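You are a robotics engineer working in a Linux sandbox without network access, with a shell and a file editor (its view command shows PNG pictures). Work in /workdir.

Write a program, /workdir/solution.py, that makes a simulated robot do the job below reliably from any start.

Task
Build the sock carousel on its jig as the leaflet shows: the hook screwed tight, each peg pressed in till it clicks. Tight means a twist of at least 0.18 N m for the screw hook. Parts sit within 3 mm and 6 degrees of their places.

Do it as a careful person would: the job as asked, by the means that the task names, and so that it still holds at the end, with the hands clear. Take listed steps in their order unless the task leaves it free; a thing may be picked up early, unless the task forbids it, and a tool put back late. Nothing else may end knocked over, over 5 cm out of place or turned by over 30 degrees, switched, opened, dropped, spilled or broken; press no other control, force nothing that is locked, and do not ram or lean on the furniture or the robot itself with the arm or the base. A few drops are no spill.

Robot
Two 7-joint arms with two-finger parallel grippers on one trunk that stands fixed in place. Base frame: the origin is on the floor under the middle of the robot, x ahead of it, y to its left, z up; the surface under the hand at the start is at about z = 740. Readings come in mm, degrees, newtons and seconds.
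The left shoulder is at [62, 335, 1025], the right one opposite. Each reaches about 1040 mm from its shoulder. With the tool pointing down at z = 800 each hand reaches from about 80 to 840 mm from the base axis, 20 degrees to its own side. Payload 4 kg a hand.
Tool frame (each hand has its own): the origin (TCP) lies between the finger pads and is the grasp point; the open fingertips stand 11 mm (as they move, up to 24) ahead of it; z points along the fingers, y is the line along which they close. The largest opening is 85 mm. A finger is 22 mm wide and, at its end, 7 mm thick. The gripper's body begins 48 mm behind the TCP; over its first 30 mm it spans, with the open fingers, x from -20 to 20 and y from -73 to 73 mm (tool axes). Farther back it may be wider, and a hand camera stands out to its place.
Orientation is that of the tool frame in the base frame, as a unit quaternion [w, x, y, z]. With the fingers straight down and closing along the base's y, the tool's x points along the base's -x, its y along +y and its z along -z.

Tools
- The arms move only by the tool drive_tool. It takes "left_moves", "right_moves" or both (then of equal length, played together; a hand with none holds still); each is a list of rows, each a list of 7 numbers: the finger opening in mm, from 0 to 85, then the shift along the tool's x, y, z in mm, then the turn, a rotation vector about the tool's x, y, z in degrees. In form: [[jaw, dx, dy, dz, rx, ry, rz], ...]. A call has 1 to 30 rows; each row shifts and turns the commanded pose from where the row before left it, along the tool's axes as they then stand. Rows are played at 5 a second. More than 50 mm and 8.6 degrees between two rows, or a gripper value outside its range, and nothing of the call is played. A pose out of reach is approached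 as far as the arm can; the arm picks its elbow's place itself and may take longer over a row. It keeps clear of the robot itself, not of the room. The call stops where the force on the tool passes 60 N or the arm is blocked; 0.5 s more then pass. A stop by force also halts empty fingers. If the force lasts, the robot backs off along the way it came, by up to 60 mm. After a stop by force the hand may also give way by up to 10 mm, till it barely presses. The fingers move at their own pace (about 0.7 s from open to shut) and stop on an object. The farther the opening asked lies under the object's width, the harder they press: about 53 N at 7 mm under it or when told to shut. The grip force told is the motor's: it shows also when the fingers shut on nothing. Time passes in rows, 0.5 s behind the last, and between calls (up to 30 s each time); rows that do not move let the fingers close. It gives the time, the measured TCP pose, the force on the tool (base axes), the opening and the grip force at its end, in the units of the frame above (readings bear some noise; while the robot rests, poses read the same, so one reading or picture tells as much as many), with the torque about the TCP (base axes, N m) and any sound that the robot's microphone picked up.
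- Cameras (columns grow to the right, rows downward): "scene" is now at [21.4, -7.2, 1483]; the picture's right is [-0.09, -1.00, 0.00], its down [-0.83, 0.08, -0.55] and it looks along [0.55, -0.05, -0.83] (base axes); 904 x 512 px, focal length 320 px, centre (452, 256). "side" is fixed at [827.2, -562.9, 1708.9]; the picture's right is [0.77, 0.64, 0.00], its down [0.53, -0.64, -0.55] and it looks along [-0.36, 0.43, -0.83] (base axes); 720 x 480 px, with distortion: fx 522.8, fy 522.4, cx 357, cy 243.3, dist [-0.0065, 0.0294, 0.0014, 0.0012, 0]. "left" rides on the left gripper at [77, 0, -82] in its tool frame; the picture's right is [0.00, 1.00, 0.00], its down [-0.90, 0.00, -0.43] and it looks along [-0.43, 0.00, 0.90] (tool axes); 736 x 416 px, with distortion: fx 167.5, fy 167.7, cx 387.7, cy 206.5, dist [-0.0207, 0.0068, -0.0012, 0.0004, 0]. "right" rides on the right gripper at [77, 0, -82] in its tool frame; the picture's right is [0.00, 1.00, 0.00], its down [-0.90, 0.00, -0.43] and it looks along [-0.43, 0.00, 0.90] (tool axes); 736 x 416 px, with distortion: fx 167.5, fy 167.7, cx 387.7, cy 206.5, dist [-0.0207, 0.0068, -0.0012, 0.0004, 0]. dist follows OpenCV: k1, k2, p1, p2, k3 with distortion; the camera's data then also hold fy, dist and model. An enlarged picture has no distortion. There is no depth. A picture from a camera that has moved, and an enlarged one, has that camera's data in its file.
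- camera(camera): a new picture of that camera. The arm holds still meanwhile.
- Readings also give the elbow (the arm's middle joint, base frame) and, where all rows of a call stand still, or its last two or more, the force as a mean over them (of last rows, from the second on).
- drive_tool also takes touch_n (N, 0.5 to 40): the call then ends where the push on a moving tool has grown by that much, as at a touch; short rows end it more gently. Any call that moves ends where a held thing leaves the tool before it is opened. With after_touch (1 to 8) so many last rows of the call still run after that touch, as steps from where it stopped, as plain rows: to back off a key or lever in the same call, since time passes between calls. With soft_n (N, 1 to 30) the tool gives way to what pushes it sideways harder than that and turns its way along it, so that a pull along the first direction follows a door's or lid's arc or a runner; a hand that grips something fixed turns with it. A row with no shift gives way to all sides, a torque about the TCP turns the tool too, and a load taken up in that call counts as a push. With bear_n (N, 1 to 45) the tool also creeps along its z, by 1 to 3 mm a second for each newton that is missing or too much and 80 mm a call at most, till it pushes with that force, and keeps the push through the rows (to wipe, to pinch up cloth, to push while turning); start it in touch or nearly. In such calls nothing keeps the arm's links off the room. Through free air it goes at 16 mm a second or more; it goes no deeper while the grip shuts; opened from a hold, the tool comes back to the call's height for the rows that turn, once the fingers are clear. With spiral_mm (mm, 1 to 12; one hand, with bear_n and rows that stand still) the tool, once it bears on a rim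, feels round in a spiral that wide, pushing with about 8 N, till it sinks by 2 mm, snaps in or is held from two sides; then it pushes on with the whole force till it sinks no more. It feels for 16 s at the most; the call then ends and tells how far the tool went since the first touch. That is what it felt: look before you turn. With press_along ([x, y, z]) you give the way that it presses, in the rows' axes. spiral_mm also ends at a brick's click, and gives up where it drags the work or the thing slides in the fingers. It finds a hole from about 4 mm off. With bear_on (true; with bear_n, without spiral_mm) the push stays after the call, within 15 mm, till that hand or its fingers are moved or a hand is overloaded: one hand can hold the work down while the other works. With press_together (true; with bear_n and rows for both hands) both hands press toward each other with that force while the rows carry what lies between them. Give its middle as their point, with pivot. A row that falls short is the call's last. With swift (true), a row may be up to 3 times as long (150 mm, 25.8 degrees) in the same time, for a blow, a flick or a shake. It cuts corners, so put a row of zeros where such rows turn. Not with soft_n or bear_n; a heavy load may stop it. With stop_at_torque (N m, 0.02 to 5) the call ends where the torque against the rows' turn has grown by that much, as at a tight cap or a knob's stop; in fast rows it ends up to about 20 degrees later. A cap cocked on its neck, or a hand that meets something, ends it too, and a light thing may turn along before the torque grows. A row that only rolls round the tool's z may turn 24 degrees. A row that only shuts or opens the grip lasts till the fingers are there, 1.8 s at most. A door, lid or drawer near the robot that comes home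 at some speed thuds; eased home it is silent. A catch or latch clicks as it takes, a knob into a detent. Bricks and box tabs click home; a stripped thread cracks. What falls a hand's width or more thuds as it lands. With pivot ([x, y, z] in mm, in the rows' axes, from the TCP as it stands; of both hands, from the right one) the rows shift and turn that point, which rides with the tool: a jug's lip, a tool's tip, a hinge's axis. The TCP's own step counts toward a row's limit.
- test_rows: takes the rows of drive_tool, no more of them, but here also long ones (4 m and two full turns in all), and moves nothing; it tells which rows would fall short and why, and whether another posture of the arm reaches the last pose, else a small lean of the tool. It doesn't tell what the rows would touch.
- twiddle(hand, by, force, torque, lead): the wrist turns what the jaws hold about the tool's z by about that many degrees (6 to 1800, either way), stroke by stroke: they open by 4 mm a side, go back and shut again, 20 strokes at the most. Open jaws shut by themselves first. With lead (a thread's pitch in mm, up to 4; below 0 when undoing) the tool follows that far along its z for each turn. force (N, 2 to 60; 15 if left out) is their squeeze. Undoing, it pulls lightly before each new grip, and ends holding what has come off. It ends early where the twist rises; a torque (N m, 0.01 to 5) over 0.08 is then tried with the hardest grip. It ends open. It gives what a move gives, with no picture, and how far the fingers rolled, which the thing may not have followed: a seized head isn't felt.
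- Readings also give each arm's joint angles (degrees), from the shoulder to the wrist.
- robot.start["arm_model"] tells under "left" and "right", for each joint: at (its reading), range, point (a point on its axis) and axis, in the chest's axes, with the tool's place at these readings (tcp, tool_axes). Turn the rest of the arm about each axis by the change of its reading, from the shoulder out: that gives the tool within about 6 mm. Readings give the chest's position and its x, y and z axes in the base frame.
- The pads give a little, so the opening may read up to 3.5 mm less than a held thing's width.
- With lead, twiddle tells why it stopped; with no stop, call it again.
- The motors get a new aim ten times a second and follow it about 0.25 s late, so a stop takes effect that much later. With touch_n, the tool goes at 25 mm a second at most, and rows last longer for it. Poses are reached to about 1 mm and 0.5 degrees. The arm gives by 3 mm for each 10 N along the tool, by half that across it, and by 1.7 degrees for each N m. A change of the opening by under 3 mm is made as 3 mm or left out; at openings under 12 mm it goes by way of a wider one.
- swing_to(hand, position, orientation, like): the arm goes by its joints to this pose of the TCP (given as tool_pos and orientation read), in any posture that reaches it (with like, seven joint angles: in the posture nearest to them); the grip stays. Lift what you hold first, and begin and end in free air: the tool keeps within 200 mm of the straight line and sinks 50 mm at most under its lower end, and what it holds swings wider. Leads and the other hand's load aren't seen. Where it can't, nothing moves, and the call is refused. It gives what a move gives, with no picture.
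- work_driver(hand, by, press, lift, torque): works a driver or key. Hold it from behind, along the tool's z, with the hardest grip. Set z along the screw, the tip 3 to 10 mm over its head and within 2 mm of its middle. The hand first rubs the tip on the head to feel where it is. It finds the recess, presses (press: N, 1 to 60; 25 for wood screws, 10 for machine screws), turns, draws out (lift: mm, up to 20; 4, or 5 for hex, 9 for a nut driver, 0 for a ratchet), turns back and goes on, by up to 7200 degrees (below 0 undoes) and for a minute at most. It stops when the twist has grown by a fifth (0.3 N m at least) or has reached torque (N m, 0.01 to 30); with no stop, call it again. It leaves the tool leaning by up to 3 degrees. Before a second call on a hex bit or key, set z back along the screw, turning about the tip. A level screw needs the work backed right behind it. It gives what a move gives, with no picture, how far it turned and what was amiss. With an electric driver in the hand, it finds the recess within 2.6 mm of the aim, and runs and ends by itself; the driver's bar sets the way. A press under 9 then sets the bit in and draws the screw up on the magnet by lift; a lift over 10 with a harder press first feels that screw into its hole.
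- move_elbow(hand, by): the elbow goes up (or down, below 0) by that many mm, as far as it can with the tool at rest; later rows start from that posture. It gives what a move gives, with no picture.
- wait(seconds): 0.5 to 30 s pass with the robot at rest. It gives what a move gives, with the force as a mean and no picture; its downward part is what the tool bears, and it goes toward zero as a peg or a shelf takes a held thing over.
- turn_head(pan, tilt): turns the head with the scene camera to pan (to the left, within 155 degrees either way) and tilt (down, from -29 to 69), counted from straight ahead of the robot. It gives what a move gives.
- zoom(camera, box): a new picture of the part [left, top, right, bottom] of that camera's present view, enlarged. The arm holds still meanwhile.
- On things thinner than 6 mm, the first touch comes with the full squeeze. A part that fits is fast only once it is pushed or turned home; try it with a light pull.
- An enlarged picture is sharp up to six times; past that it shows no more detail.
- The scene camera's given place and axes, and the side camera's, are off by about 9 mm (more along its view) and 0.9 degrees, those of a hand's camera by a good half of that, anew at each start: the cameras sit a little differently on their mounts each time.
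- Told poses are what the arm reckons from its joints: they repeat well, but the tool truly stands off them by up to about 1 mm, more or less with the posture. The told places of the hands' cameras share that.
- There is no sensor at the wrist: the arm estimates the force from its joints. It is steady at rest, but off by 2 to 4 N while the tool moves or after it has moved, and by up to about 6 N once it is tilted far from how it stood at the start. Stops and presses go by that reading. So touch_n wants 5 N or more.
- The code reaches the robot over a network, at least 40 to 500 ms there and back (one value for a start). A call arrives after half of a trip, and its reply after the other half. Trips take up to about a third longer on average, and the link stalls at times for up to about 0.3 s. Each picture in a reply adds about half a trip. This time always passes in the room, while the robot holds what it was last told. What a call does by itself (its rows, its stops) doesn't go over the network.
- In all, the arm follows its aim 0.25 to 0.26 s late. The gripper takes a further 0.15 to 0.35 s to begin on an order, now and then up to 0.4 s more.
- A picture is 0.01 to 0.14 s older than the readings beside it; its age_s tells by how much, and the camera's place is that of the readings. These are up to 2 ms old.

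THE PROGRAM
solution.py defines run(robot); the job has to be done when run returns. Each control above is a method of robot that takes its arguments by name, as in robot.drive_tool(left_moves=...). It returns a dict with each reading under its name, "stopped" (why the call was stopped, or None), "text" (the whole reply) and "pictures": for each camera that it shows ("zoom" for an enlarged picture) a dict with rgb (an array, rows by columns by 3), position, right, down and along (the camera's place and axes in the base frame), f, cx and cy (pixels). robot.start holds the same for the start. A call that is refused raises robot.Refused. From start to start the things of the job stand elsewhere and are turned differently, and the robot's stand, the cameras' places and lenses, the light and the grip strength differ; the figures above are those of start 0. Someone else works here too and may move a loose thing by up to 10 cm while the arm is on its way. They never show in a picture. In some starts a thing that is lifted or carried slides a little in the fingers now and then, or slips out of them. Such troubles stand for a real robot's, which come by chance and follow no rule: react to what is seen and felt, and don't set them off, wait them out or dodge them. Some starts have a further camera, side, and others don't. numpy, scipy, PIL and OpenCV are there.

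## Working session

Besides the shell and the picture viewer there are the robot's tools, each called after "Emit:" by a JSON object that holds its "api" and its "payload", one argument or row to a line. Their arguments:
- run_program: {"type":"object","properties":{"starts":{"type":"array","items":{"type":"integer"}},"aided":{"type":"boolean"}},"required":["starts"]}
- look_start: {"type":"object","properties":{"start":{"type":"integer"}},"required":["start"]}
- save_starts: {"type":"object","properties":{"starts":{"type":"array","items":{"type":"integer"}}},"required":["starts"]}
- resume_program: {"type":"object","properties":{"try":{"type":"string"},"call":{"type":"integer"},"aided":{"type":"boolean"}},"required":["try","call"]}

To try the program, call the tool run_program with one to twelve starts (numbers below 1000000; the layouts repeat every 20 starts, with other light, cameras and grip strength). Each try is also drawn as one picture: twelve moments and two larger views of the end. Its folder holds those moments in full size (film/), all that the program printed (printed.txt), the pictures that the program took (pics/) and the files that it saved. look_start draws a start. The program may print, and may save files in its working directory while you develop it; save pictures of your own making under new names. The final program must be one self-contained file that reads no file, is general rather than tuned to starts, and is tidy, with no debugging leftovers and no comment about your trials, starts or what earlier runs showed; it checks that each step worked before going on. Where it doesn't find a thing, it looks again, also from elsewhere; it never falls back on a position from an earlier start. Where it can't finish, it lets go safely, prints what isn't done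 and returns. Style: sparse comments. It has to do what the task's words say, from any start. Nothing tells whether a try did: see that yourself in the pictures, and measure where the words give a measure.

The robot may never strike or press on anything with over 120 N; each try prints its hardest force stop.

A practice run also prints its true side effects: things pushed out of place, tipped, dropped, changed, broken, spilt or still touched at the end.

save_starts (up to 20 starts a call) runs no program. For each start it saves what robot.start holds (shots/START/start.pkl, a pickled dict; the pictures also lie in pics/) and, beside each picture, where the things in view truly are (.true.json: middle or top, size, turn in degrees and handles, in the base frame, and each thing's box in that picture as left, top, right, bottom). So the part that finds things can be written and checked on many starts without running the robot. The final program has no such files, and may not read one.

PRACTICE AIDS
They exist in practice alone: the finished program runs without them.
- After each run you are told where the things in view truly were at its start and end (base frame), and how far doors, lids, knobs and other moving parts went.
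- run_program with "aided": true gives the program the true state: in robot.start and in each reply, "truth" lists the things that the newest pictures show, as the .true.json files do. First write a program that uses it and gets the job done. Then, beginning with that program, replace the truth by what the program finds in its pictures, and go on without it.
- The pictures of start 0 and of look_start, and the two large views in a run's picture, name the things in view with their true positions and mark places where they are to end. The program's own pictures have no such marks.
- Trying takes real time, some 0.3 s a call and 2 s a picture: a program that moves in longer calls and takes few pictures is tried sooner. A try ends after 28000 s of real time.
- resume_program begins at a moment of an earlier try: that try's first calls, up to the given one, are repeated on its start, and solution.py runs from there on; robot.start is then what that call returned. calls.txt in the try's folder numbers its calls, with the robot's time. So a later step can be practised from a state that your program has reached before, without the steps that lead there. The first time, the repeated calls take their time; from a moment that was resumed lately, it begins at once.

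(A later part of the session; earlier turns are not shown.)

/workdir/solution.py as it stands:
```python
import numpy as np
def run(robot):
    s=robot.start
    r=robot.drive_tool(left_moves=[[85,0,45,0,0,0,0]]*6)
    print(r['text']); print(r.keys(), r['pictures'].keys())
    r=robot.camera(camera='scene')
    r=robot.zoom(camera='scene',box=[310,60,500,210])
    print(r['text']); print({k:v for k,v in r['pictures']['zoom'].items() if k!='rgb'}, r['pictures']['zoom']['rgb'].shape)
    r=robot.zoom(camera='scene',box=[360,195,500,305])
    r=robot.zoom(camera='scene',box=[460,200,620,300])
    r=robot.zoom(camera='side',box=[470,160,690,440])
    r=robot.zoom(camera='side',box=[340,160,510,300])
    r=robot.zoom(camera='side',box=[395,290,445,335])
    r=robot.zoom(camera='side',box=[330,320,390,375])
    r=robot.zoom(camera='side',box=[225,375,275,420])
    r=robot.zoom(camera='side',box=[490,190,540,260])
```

View /workdir/runs/003_start0/pics/003_zoom.png

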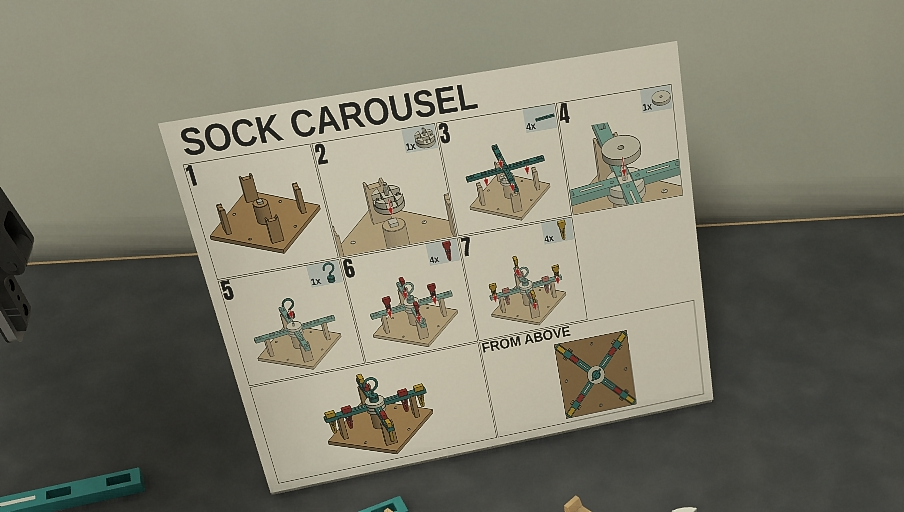

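View /workdir/runs/003_start0/pics/004_zoom.png

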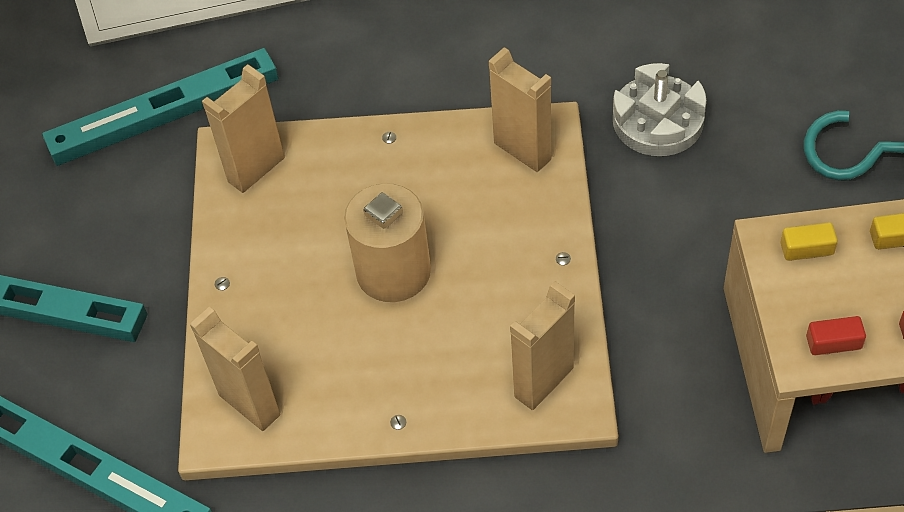

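View /workdir/runs/003_start0/pics/005_zoom.png

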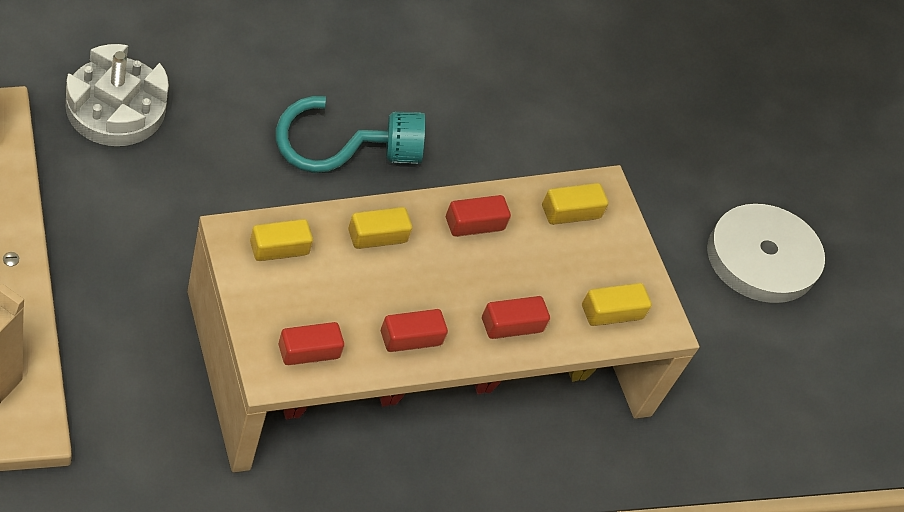

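View /workdir/runs/003_start0/pics/007_zoom.png

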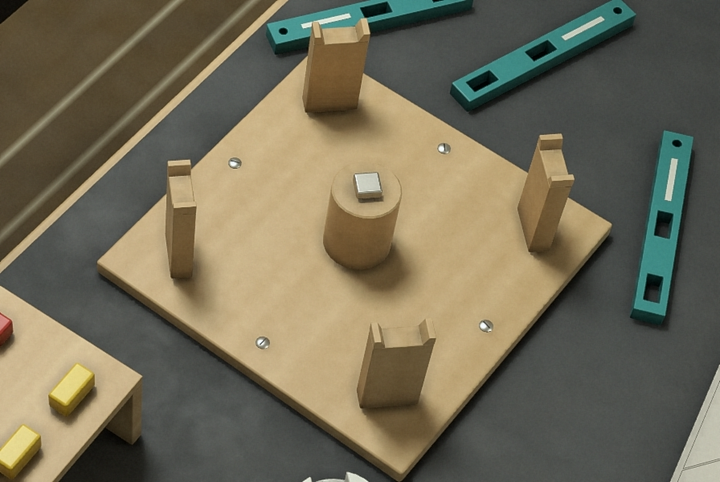

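```bash
cd /workdir; cat > work/dev.py <<'E'
import numpy as np, cv2, pickle
from scipy.spatial.transform import Rotation as Rot
np.set_printoptions(precision=2, suppress=True, linewidth=200)
def qR(q): return Rot.from_quat([q[1],q[2],q[3],q[0]]).as_matrix()
def Rz(a): return Rot.from_euler('z',a,degrees=True).as_matrix()
def Ry(a): return Rot.from_euler('y',a,degrees=True).as_matrix()
def Rx(a): return Rot.from_euler('x',a,degrees=True).as_matrix()
DOWN=np.diag([-1.,1,-1])
def down(yaw,pitch=0): return Rz(yaw)@DOWN@Ry(pitch)
class Dev:
    def __init__(s,robot):
        s.r=robot; s.last=robot.start; s.jaw={'left':85,'right':85}; s.log=[]
    def pose(s,h): return np.array(s.last[h+'_tool_pos']), qR(s.last[h+'_orientation'])
    def call(s,name,**k):
        r=getattr(s.r,name)(**k)
        if 'left_tool_pos' in r: s.last=r
        return r
    def rows(s,h,p,R,step=40,rstep=8,jaw=None):
        p0,R0=s.pose(h)
        if jaw is not None: s.jaw[h]=jaw
        rv=Rot.from_matrix(R0.T@R).as_rotvec(degrees=True)
        n=int(max(1,np.ceil(np.linalg.norm(p-p0)/step),np.ceil(np.linalg.norm(rv)/rstep)))
        out=[]; Rc=R0; dR=Rot.from_rotvec(rv/n,degrees=True).as_matrix()
        for i in range(n):
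            out.append([float(s.jaw[h]),*map(float,Rc.T@(p-p0)/n),*map(float,rv/n)]); Rc=Rc@dR
        return out
    def move(s,h,p,R=None,step=40,rstep=8,jaw=None,**k):
        p=np.array(p,float)
        if R is None: R=s.pose(h)[1]
        rows=s.rows(h,p,R,step,rstep,jaw)
        for i in range(0,len(rows),30):
            r=s.call('drive_tool',**{h+'_moves':rows[i:i+30]},**k)
            if r['stopped']: break
        s.show(h,p,R)
        return r
    def show(s,h,p=None,R=None):
        r=s.last; p1,R1=s.pose(h)
        e='' if p is None else f'err {p1-p} {Rot.from_matrix(R1@R.T).as_rotvec(degrees=True)}'
        print(f"t{r['t']} {h} {p1} {e} F{r[h+'_force']} T{r[h+'_torque']} gap {r[h+'_finger_gap']} gf {r[h+'_grasp_force']} j7 {r[h+'_joint angles'][6]} stop {r['stopped']}", {k:v for k,v in r.items() if k not in s.r.start and 'allow' not in k and k not in('truth',)})
    def grip(s,h,jaw):
        s.jaw[h]=jaw
        r=s.call('drive_tool',**{h+'_moves':[[jaw,0,0,0,0,0,0]]}); s.show(h); return r
    def camaxes(s,h):
        p,R=s.pose(h)
        C=np.array([[0,1,0],[-.902,0,-.432],[-.432,0,.902]]).T
        return p+R@[77,0,-82],R@C
    def look(s,h,target,dist,yaw,pitch=0,**k):
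        R=down(yaw,pitch); al=R@[-.432,0,.902]
        return s.move(h,np.array(target)-al*dist-R@[77,0,-82],R,**k)
    def zoom(s,cam,P,half,tag=None):
        if cam in('left','right'):
            c,C=s.camaxes(cam); pic=s.r.start['pictures'][cam]
        else:
            pic=s.r.start['pictures'][cam]; c=pic['position']; C=np.array([pic['right'],pic['down'],pic['along']]).T
        q=C.T@(np.array(P)-c); u=pic['cx']+pic['f']*q[0]/q[2]; v=pic['cy']+pic['f']*q[1]/q[2]
        H,W=pic['rgb'].shape[:2]
        hv=half*pic['f']/q[2]; hu=hv*W/H
        box=[max(0,u-hu),max(0,v-hv),min(W,u+hu),min(H,v+hv)]
        r=s.call('zoom',camera=cam,box=[int(round(b)) for b in box])
        z=r['pictures']['zoom']
        s.log.append(dict(tag=tag,cam=cam,pic=z,pose=s.pose(cam) if cam in('left','right') else None,truth=r.get('truth'),box=box))
        return z
    def pic(s,cam,tag=None):
        r=s.call('camera',camera=cam); z=r['pictures'][cam]
        s.log.append(dict(tag=tag,cam=cam,pic=z,pose=s.pose(cam) if cam in('left','right') else None,truth=r.get('truth')))
        return z
    def save(s): pickle.dump(s.log,open('log.pkl','wb'))
E
cat > work/e1.py <<'E'
def run(robot):
    d=Dev(robot)
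    print(robot.start['truth'] if not isinstance(robot.start['truth'],dict) else robot.start['truth'].keys())
    d.move('left',[540,330,1085])
    for b in [[325,105,378,145],[375,98,428,138],[425,80,478,128],[335,135,388,175],[380,125,440,165],[345,165,420,200],[415,150,480,190]]:
        d.call('zoom',camera='scene',box=b)
    # hub
    for yaw,pitch in [(0,25),(45,-10),(-60,-10)]:
        d.look('right',[621,-120,765],190,yaw,pitch)
        d.zoom('right',[621,-120,765],42,'hub')
    for yaw,pitch in [(0,25),(-60,-10)]:
        d.look('right',[581,-246,751],200,yaw,pitch)
        d.zoom('right',[581,-246,751],45,'hook')
    d.look('right',[487,-458,745],190,0,25)
    d.zoom('right',[487,-458,745],42,'cover')
    for yaw,pitch in [(0,25),(40,-10)]:
        d.look('left',[517,270,746],190,yaw,pitch)
        d.zoom('left',[517,270,746],50,'arm')
    for yaw,pitch in [(0,25),(0,0),(45,0),(-45,0),(-90,0)]:
        d.look('left',[505,45,800],230,yaw,pitch)
        d.zoom('left',[505,45,800],150,'jig')
        d.zoom('left',[505,45,810],45,'jigc')
    d.pic('left')
    d.save()
E
cat work/dev.py work/e1.py > solution.py
```

```text
(no output)
```

Emit:
{"api": "run_program", "payload": {
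  "starts": [0]
}}

```text
start 0: the program crashed; ended at 0 s after 0 calls; force stops 0; side effects: none; picture: runs/004_start0/film.png
truly, at the start (base frame, mm): carousel hub middle [621.0, -120.0, 763.0], turned 48.0 degrees; carousel arm middle [403.0, 220.0, 746.0], turned 57.0 degrees; carousel arm middle [657.0, 194.0, 746.0], turned -67.0 degrees; carousel arm middle [517.0, 270.0, 746.0], turned -108.0 degrees; carousel arm middle [725.0, 437.0, 746.0], turned -78.0 degrees; hub cover middle [487.0, -458.0, 745.0], turned 24.0 degrees; red hanging peg middle [410.0, -183.0, 787.0], turned -87.0 degrees; yellow hanging peg middle [473.0, -229.0, 787.0], turned -87.0 degrees; red hanging peg middle [475.0, -279.0, 787.0], turned -87.0 degrees; yellow hanging peg middle [419.0, -333.0, 787.0], turned -87.0 degrees; red hanging peg middle [413.0, -233.0, 787.0], turned -87.0 degrees; yellow hanging peg middle [470.0, -179.0, 787.0], turned -87.0 degrees; red hanging peg middle [416.0, -283.0, 787.0], turned -87.0 degrees; yellow hanging peg middle [478.0, -329.0, 787.0], turned -87.0 degrees; screw hook middle [581.0, -246.0, 751.0], turned 168.0 degrees; peg rest middle [444.0, -256.0, 775.0], turned -87.0 degrees
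truly, at the end (base frame, mm): carousel hub middle [621.0, -120.0, 763.0], turned 48.0 degrees; carousel arm middle [403.0, 220.0, 746.0], turned 57.0 degrees; carousel arm middle [657.0, 194.0, 746.0], turned -67.0 degrees; carousel arm middle [517.0, 270.0, 746.0], turned -108.0 degrees; carousel arm middle [725.0, 437.0, 746.0], turned -78.0 degrees; hub cover middle [487.0, -458.0, 745.0], turned 24.0 degrees; red hanging peg middle [410.0, -183.0, 787.0], turned -87.0 degrees; yellow hanging peg middle [473.0, -229.0, 787.0], turned -87.0 degrees; red hanging peg middle [475.0, -279.0, 787.0], turned -87.0 degrees; yellow hanging peg middle [419.0, -333.0, 787.0], turned -87.0 degrees; red hanging peg middle [413.0, -233.0, 787.0], turned -87.0 degrees; yellow hanging peg middle [470.0, -179.0, 787.0], turned -87.0 degrees; red hanging peg middle [416.0, -283.0, 787.0], turned -87.0 degrees; yellow hanging peg middle [478.0, -329.0, 787.0], turned -87.0 degrees; screw hook middle [581.0, -246.0, 751.0], turned 168.0 degrees; peg rest middle [444.0, -256.0, 775.0], turned -87.0 degrees
Traceback (most recent call last):
  File "solution.py", line 70, in run
    print(robot.start['truth'] if not isinstance(robot.start['truth'],dict) else robot.start['truth'].keys())
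                                                 ~~~~~~~~~~~^^^^^^^^^
KeyError: 'truth'
```

Emit:
{"api": "run_program", "payload": {
  "starts": [0],
  "aided": true
}}

```text
start 0: the program ran to its end; ended at 48 s after 40 calls; force stops 0; side effects: none; picture: runs/005_start0/film.png
truly, at the start (base frame, mm): carousel hub middle [621.0, -120.0, 763.0], turned 48.0 degrees; carousel arm middle [403.0, 220.0, 746.0], turned 57.0 degrees; carousel arm middle [657.0, 194.0, 746.0], turned -67.0 degrees; carousel arm middle [517.0, 270.0, 746.0], turned -108.0 degrees; carousel arm middle [725.0, 437.0, 746.0], turned -78.0 degrees; hub cover middle [487.0, -458.0, 745.0], turned 24.0 degrees; red hanging peg middle [410.0, -183.0, 787.0], turned -87.0 degrees; yellow hanging peg middle [473.0, -229.0, 787.0], turned -87.0 degrees; red hanging peg middle [475.0, -279.0, 787.0], turned -87.0 degrees; yellow hanging peg middle [419.0, -333.0, 787.0], turned -87.0 degrees; red hanging peg middle [413.0, -233.0, 787.0], turned -87.0 degrees; yellow hanging peg middle [470.0, -179.0, 787.0], turned -87.0 degrees; red hanging peg middle [416.0, -283.0, 787.0], turned -87.0 degrees; yellow hanging peg middle [478.0, -329.0, 787.0], turned -87.0 degrees; screw hook middle [581.0, -246.0, 751.0], turned 168.0 degrees; peg rest middle [444.0, -256.0, 775.0], turned -87.0 degrees
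truly, at the end (base frame, mm): carousel hub middle [621.0, -120.0, 763.0], turned 48.0 degrees; carousel arm middle [403.0, 220.0, 746.0], turned 57.0 degrees; carousel arm middle [657.0, 194.0, 746.0], turned -67.0 degrees; carousel arm middle [517.0, 270.0, 746.0], turned -108.0 degrees; carousel arm middle [725.0, 437.0, 746.0], turned -78.0 degrees; hub cover middle [487.0, -458.0, 745.0], turned 24.0 degrees; red hanging peg middle [410.0, -183.0, 787.0], turned -87.0 degrees; yellow hanging peg middle [473.0, -229.0, 787.0], turned -87.0 degrees; red hanging peg middle [475.0, -279.0, 787.0], turned -87.0 degrees; yellow hanging peg middle [419.0, -333.0, 787.0], turned -87.0 degrees; red hanging peg middle [413.0, -233.0, 787.0], turned -87.0 degrees; yellow hanging peg middle [470.0, -179.0, 787.0], turned -87.0 degrees; red hanging peg middle [416.0, -283.0, 787.0], turned -87.0 degrees; yellow hanging peg middle [478.0, -329.0, 787.0], turned -87.0 degrees; screw hook middle [581.0, -246.0, 751.0], turned 168.0 degrees; peg rest middle [444.0, -256.0, 775.0], turned -87.0 degrees
0, 70.0], 'yaw': -87.0, 'tilt': 0, 'foot_top_z': [740.0, 810.0]}]
t2.9 left [ 540.3  328.9 1084.7] err [ 0.3 -1.1 -0.3] [-0.    0.11  0.  ] F[-0.5, 1.9, -2.9] T[-0.3, -0.15, 0.09] gap 85.3 gf 0.0 j7 173.0 stop None {}
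t9.4 right [ 636.2 -137.7  864.8] err [-17.97 -17.7   16.65] [ 0.14 -2.16  0.09] F[1.3, -0.6, 0.5] T[0.16, 0.24, 0.19] gap 85.3 gf 0.1 j7 158.8 stop None {'right hand out of reach, approached as far as the arm can': 'row 9 (row 9: joint 6 at its end (1 is at the shoulder); short by 30.0 mm and 2.0 degrees)'}
t12.2 right [ 606.4 -134.1  852.3] err [-0.09  0.41  0.16] [-0.23 -0.16  0.07] F[-0.3, -0.1, 1.2] T[0.08, -0.08, 0.06] gap 85.3 gf 0.1 j7 170.5 stop None {}
t16.1 right [ 610.4 -102.2  851.2] err [-0.34  0.03 -0.94] [0.2  0.21 0.02] F[0.3, 1.2, -0.2] T[-0.27, 0.21, 0.05] gap 85.3 gf 0.0 j7 71.6 stop None {}
t19.1 right [ 613.6 -245.8  845.6] err [-0.47  0.2   1.45] [ 0.   -0.18  0.  ] F[1.1, 0.3, 0.8] T[0.14, 0.13, 0.18] gap 85.3 gf 0.0 j7 157.6 stop None {}
t22.1 right [ 568.1 -224.   846.3] err [ 0.27 -0.81  0.03] [-0.05 -0.06 -0.39] F[-0.6, 0.8, 0.3] T[-0.06, 0.04, 0.05] gap 85.3 gf 0.0 j7 74.2 stop None {}
t25.1 right [ 520.7 -458.   828.6] err [0.53 0.   0.45] [0.41 0.29 0.26] F[1.0, 0.0, 1.0] T[0.18, 0.04, 0.17] gap 85.3 gf 0.1 j7 167.4 stop None {}
t28.4 left [550.2 270.9 830.1] err [0.03 0.9  0.95] [-0.25 -0.04 -0.06] F[2.8, 1.0, -4.6] T[0.02, 0.62, 0.27] gap 85.3 gf 0.0 j7 166.9 stop None {}
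t31.7 left [501.3 256.7 832.2] err [ 0.02 -0.11 -0.94] [ 0.31 -0.15  0.16] F[3.3, -0.5, -2.0] T[0.13, 0.28, 0.18] gap 85.3 gf 0.1 j7 113.4 stop None {}
t34.3 left [537.5  44.7 923.9] err [-0.26 -0.3   0.74] [-0.16  0.07 -0.2 ] F[2.0, 2.6, -0.6] T[-0.3, 0.41, 0.13] gap 85.3 gf 0.0 j7 148.0 stop None {}
t36.8 left [482.7  45.9 924.6] err [ 0.06  0.9  -0.86] [-0.11  0.23 -0.11] F[1.6, 0.8, -2.1] T[-0.22, 0.15, 0.05] gap 85.3 gf 0.1 j7 137.4 stop None {}
t39.5 left [488.8  28.3 925.5] err [-0.39 -0.89  0.04] [0.12 0.3  0.39] F[2.0, 0.8, -1.1] T[-0.25, 0.29, 0.02] gap 85.3 gf 0.1 j7 96.8 stop None {}
t43.5 left [489.6  61.2 925.8] err [0.41 0.39 0.34] [ 0.08 -0.41 -0.03] F[0.8, 1.4, -2.5] T[-0.24, 0.02, 0.03] gap 85.3 gf 0.0 j7 175.2 stop None {}
t46.7 left [500.5  65.9 925. ] err [-4.5  -1.46 -0.46] [-0.24 -0.08  9.57] F[1.7, -0.8, -1.2] T[0.11, 0.26, 0.19] gap 85.3 gf 0.1 j7 175.4 stop None {'left hand out of reach, approached as far as the arm can': 'row 6 (row 6: joint 6, 7 at its end (1 is at the shoulder); short by 4.0 mm and 7.0 degrees)'}
```

```bash
cd /workdir; ls runs/005_start0 ; ls runs/005_start0/pics | grep png | tr '\n' ' '; cat > work/mo.py <<'E'
import sys,cv2,numpy as np,glob
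# usage: mo.py out cols scale files...
out,cols,sc=sys.argv[1],int(sys.argv[2]),float(sys.argv[3])
ims=[]
for f in sys.argv[4:]:
    im=cv2.imread(f); im=cv2.resize(im,None,fx=sc,fy=sc,interpolation=cv2.INTER_AREA)
    cv2.putText(im,f.split('/')[-1][:-4],(5,18),0,.55,(0,0,255),2); ims.append(im)
H=max(i.shape[0] for i in ims);W=max(i.shape[1] for i in ims)
rows=(len(ims)+cols-1)//cols
M=np.zeros((rows*H,cols*W,3),np.uint8)
for k,i in enumerate(ims): M[k//cols*H:k//cols*H+i.shape[0],k%cols*W:k%cols*W+i.shape[1]]=i
cv2.imwrite(out,M)
E
P=runs/005_start0/pics; python3 work/mo.py work/a.png 2 0.85 $P/00[2-8]_zoom.png
```

```text
calls.txt
film
film.png
log.pkl
pics
printed.txt
solution.py
000_left.png 000_right.png 000_scene.png 000_side.png 002_zoom.png 003_zoom.png 004_zoom.png 005_zoom.png 006_zoom.png 007_zoom.png 009_zoom.png 011_zoom.png 014_zoom.png 016_zoom.png 019_zoom.png 021_zoom.png 024_zoom.png 026_zoom.png 029_zoom.png 031_zoom.png 032_zoom.png 035_zoom.png 036_zoom.png 038_zoom.png 039_zoom.png 042_zoom.png 043_zoom.png 045_zoom.png 046_zoom.png 047_left.png 
```

View /workdir/work/a.png

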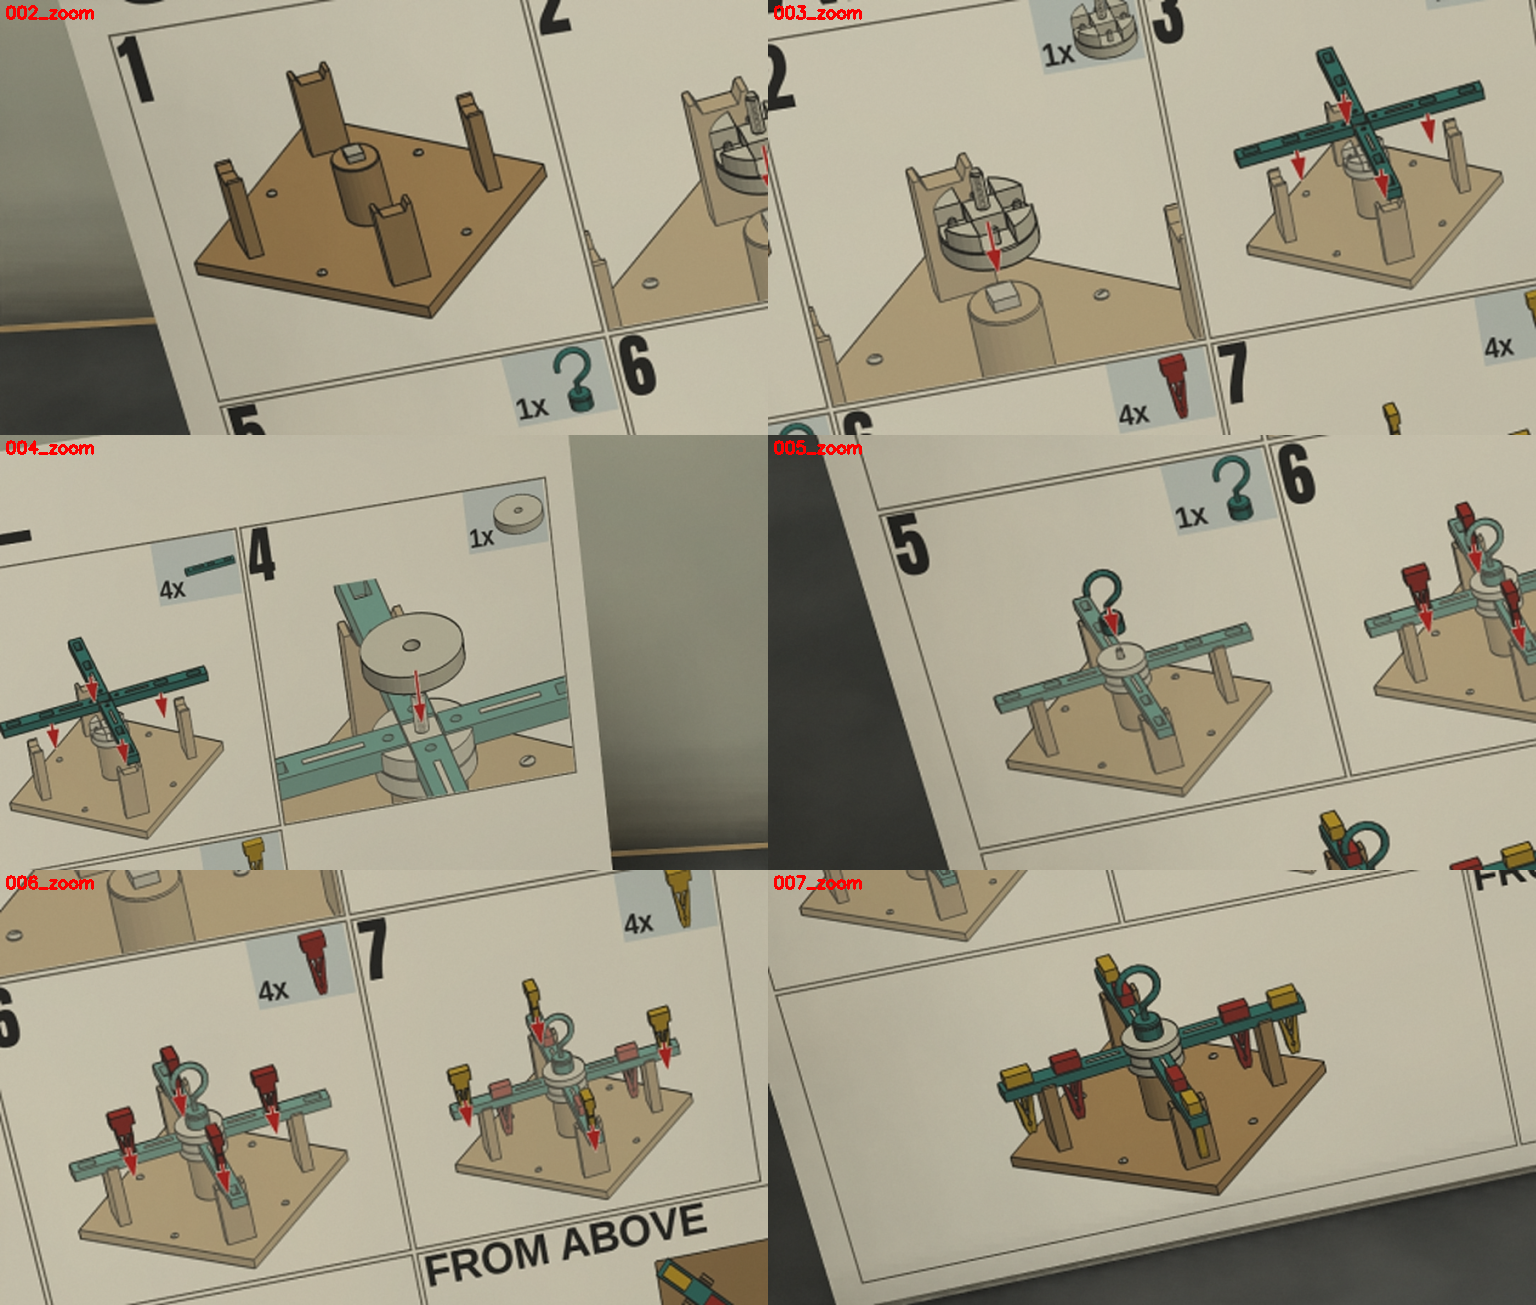

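```bash
cd /workdir; P=runs/005_start0/pics; python3 work/mo.py work/a.png 2 1 $P/011_zoom.png $P/014_zoom.png $P/016_zoom.png $P/019_zoom.png $P/021_zoom.png $P/024_zoom.png $P/026_zoom.png $P/029_zoom.png;  python3 work/mo.py work/b.png 2 1 $P/031_zoom.png $P/032_zoom.png $P/035_zoom.png $P/039_zoom.png $P/038_zoom.png $P/047_left.png
```

```text
(no output)
```

View /workdir/work/a.png

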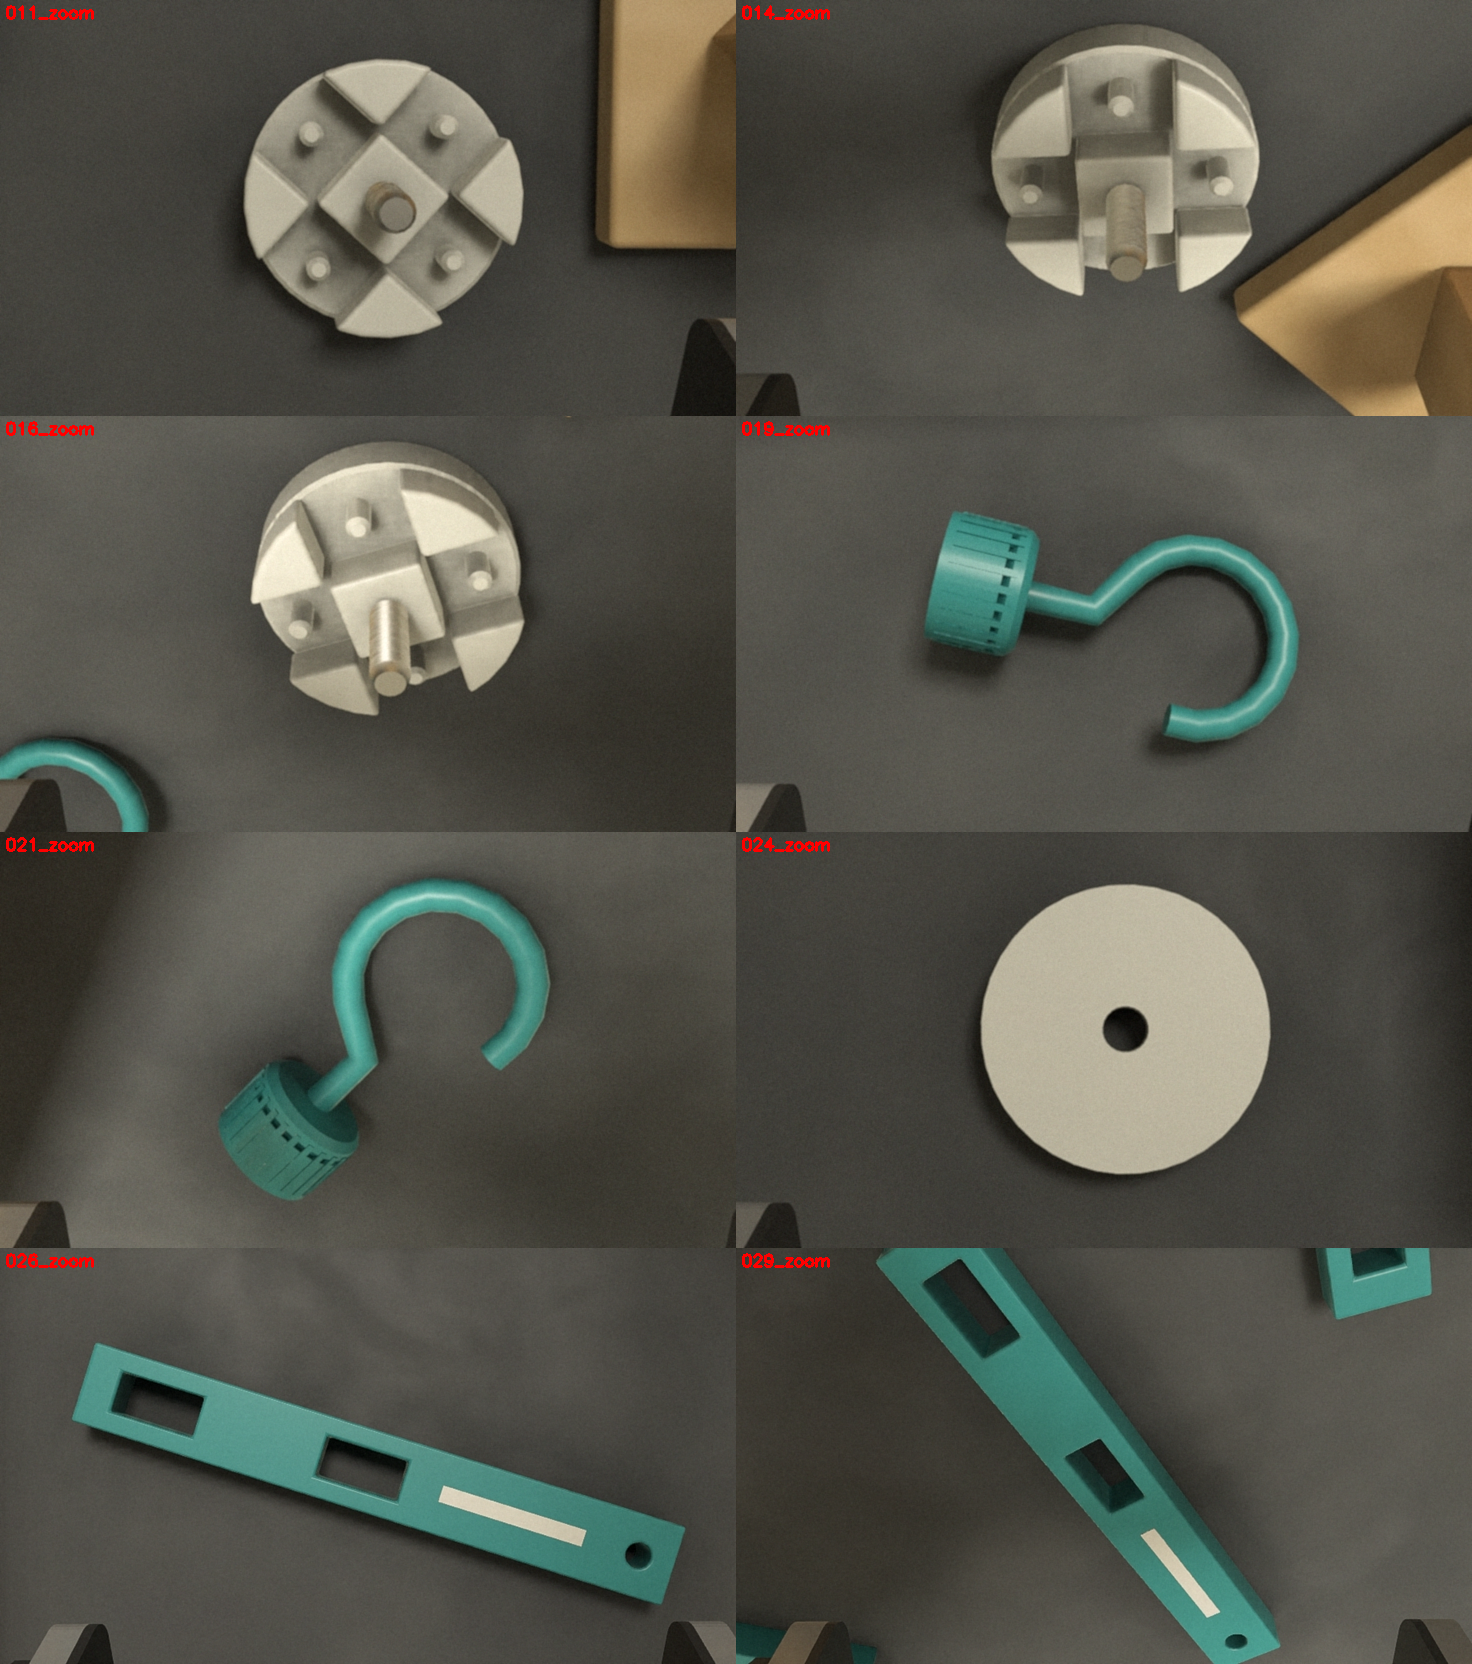

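View /workdir/work/b.png

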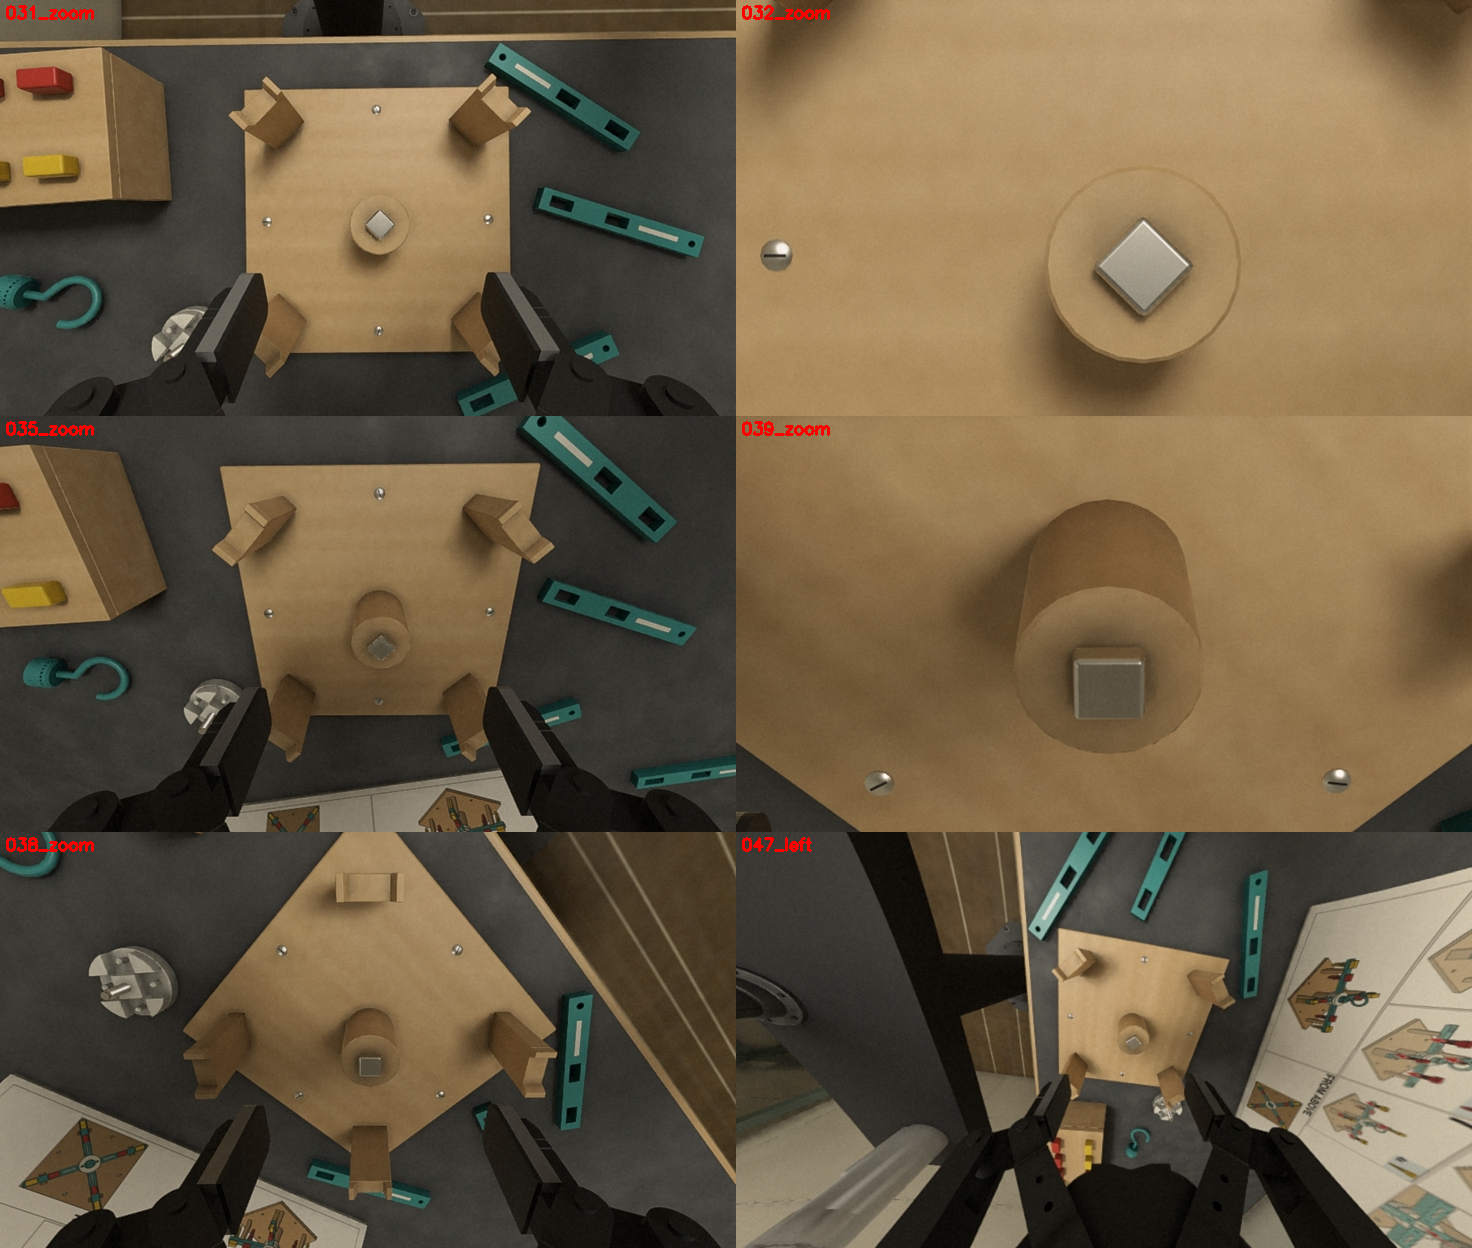

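```bash
cd /workdir; cat > work/tr.py <<'E'
import json,pickle,glob,numpy as np
for i in range(20):
    th={}
    for f in glob.glob(f'shots/{i}/pics/*.true.json'):
        for t in json.load(open(f))['things']:
            th[(t['name'],tuple(t['centre']))]=t
    s=pickle.load(open(f'shots/{i}/start.pkl','rb'))
    o=[]
    for (n,c),t in sorted(th.items()):
        if 'hanging' in n: continue
        o.append(f"{n.split()[-1]}({c[0]:.0f},{c[1]:.0f},{t['yaw']:.0f})")
    z=[t['foot_top_z'][0] for (n,c),t in th.items() if 'cover' in n]
    sizes={t['name'].split()[-1]:tuple(t['size']) for t in th.values()}
    p=s['pictures']
    print(i,z,' '.join(o))
    print('    ',s['left_tool_pos'],s['right_tool_pos'],'j7',s['left_joint angles'][6],s['right_joint angles'][6],'f',p['scene']['f'],p['left']['f'],p['right']['f'],p['left']['rgb'].shape,s['chest position'][2], hash(str(sorted(sizes.items())))%1000)
print(sizes)
E
python3 work/tr.py
```

```text
0 [740.0] arm(403,220,57) arm(517,270,-108) arm(657,194,-67) arm(725,437,-78) hub(621,-120,48) cover(487,-458,24) rest(444,-256,-87) hook(581,-246,168)
     [540.3, 61.7, 1085.3] [437.2, -322.7, 1048.7] j7 143.8 138.0 f 319.9 167.5 167.5 (416, 736, 3) 1024.9 309
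1 [740.0] arm(314,304,90) arm(448,215,-120) arm(455,357,-172) arm(573,225,41) hub(640,-14,86) cover(710,-257,-79) rest(514,-284,-80) hook(445,-485,-96)
     [447.1, 106.7, 1114.1] [469.9, -385.0, 1071.9] j7 142.5 -153.9 f 329.2 167.5 167.5 (416, 736, 3) 1024.8 309
2 [740.0] arm(226,167,-113) arm(385,333,-64) arm(399,134,-3) arm(574,167,-112) hub(495,-275,-48) cover(243,-345,-142) rest(370,-370,-85) hook(539,-448,-11)
     [543.7, -1.9, 1066.8] [411.4, -473.2, 1107.6] j7 142.5 -145.9 f 398.6 167.5 167.5 (416, 736, 3) 1024.9 309
3 [740.0] arm(266,203,77) arm(366,289,60) arm(461,362,-88) arm(578,284,-59) hub(340,-133,-144) cover(369,-414,-161) rest(468,-227,-89) hook(612,-135,-21)
     [447.2, 107.1, 1054.8] [477.4, -260.6, 1034.8] j7 142.2 140.8 f 312.8 167.5 167.5 (416, 736, 3) 1024.7 309
4 [740.0] arm(345,233,63) arm(493,245,-80) arm(579,109,-59) arm(620,342,63) hub(590,-112,114) cover(279,-395,-83) rest(415,-261,-102) hook(528,-490,178)
     [534.3, 102.8, 1018.0] [427.0, -337.4, 1092.9] j7 141.9 138.7 f 350.8 167.5 167.5 (416, 736, 3) 1024.8 309
5 [740.0] arm(280,426,-29) arm(393,434,88) arm(422,306,-4) arm(539,433,-87) hub(258,-79,175) cover(624,-229,156) rest(391,-179,-76) hook(552,-108,128)
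     [424.1, 177.3, 1072.5] [412.0, -204.3, 1099.3] j7 149.9 143.8 f 352.4 167.5 167.5 (416, 736, 3) 1024.9 309
6 [740.0] arm(400,325,84) arm(491,337,96) arm(593,470,-123) arm(669,204,163) hub(598,-140,-175) cover(681,-300,121) rest(492,-242,-92) hook(388,-256,3)
     [518.1, 161.8, 1033.1] [501.0, -377.1, 1038.2] j7 143.8 -154.0 f 362.3 167.5 167.5 (416, 736, 3) 1024.7 309
7 [740.0] arm(290,349,93) arm(367,482,111) arm(443,328,100) arm(565,215,-77) hub(554,-89,-72) cover(531,-217,103) rest(386,-253,-95) hook(211,-164,152)
     [526.5, 133.8, 1027.9] [464.7, -281.7, 1064.9] j7 140.8 141.1 f 390.2 167.5 167.5 (416, 736, 3) 1024.7 309
8 [740.0] arm(324,316,-125) arm(349,164,-168) arm(499,259,29) arm(602,40,79) hub(589,-136,53) leaflet(779,10,-88) cover(582,-291,172) hook(565,-404,-62)
     [542.6, 24.1, 1093.1] [546.9, -546.7, 1031.1] j7 145.2 -138.8 f 339.5 167.5 167.5 (416, 736, 3) 1025.0 28
9 [740.0] arm(342,331,102) arm(422,275,-103) arm(504,423,111) arm(626,271,70) hub(413,-471,-44) cover(663,-71,-139) rest(397,-213,-75) hook(578,-208,57)
     [541.1, 46.0, 1087.8] [534.5, -426.5, 1033.5] j7 142.5 -139.3 f 372.7 167.5 167.5 (416, 736, 3) 1024.9 309
10 [740.0] arm(256,386,-144) arm(387,323,-69) arm(472,373,-84) arm(559,276,-86) hub(504,-286,96) leaflet(708,183,-94) cover(545,28,-174) hook(517,-107,-11)
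     [451.9, 84.2, 1118.8] [518.5, -481.4, 1041.3] j7 142.3 -141.5 f 408.1 167.5 167.5 (416, 736, 3) 1024.8 28
11 [740.0] arm(380,366,56) arm(558,374,54) arm(565,150,-11) arm(703,269,102) hub(693,-17,108) cover(562,-502,9) rest(527,-253,-91) hook(429,-496,-39)
     [442.7, 123.6, 1114.7] [448.1, -307.7, 1116.9] j7 145.0 150.3 f 341.9 167.5 167.5 (416, 736, 3) 1025.0 309
12 [740.0] arm(290,462,85) arm(314,302,-3) arm(438,517,1) arm(448,415,56) hub(586,169,-162) cover(316,-355,146) rest(364,-157,-97) hook(507,-58,-139)
     [418.1, 190.8, 1099.4] [520.4, -155.7, 1017.3] j7 151.2 144.5 f 404.4 167.5 167.5 (416, 736, 3) 1024.6 309
13 [740.0] arm(366,294,73) arm(515,267,-83) arm(585,122,18) arm(661,314,105) hub(671,13,-69) cover(699,-416,-82) rest(427,-357,-94) hook(555,-436,-112)
     [538.4, 72.5, 1054.9] [453.6, -396.4, 1087.3] j7 140.8 -153.7 f 356.9 167.5 167.5 (416, 736, 3) 1025.0 309
14 [740.0] arm(490,308,-119) arm(588,383,-81) arm(660,369,100) arm(690,215,151) hub(664,-112,61) cover(714,0,89) rest(523,-213,-79) hook(667,-287,162)
     [435.5, 147.6, 1110.5] [467.4, -277.5, 1091.9] j7 147.1 139.8 f 384.2 167.5 167.5 (416, 736, 3) 1024.7 309
15 [740.0] arm(310,385,-95) arm(388,304,-71) arm(480,273,-99) arm(595,227,148) hub(618,-70,-109) cover(428,-527,-140) rest(477,-285,-107) hook(313,-305,-136)
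     [445.5, 114.1, 1096.7] [433.3, -327.9, 1116.0] j7 141.5 144.3 f 366.7 167.5 167.5 (416, 736, 3) 1024.8 309
16 [740.0] arm(395,343,-80) arm(499,366,-81) arm(603,220,138) arm(614,417,51) hub(396,-234,-166) cover(710,82,-124) rest(517,-301,-88) hook(717,-113,-55)
     [543.1, 15.3, 1078.9] [431.7, -331.4, 1073.4] j7 144.4 136.9 f 391.3 167.5 167.5 (416, 736, 3) 1024.8 309
17 [740.0] arm(276,192,-155) arm(332,411,108) arm(362,283,15) arm(554,105,139) hub(545,-52,-144) cover(539,-169,-75) rest(442,-350,-61) hook(303,-149,72)
     [376.5, -1.9, 1016.1] [484.1, -428.5, 1079.2] j7 133.0 -141.2 f 400.9 167.5 167.5 (416, 736, 3) 1024.8 309
18 [740.0] arm(455,384,94) arm(527,431,72) arm(651,370,94) arm(769,315,-105) hub(503,-330,-110) cover(804,27,-165) rest(616,-249,-90) hook(774,-162,66)
     [373.2, 47.5, 1052.9] [477.7, -259.2, 1053.7] j7 132.2 139.7 f 331.2 167.5 167.5 (416, 736, 3) 1024.8 309
19 [740.0] arm(484,346,-99) arm(611,376,4) arm(620,-19,79) arm(665,233,-177) hub(621,-234,16) cover(357,-180,-92) rest(484,-357,-76) hook(572,-143,77)
     [541.1, -47.8, 1065.0] [419.0, -503.2, 1124.7] j7 143.0 -142.2 f 421.4 167.5 167.5 (416, 736, 3) 1024.8 309
{'hub': (58.0, 58.0, 46.0), 'arm': (150.0, 20.0, 12.0), 'cover': (58.0, 58.0, 10.0), 'peg': (28.0, 14.0, 74.0), 'hook': (48.0, 28.0, 82.0), 'rest': (220.0, 110.0, 70.0)}
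```

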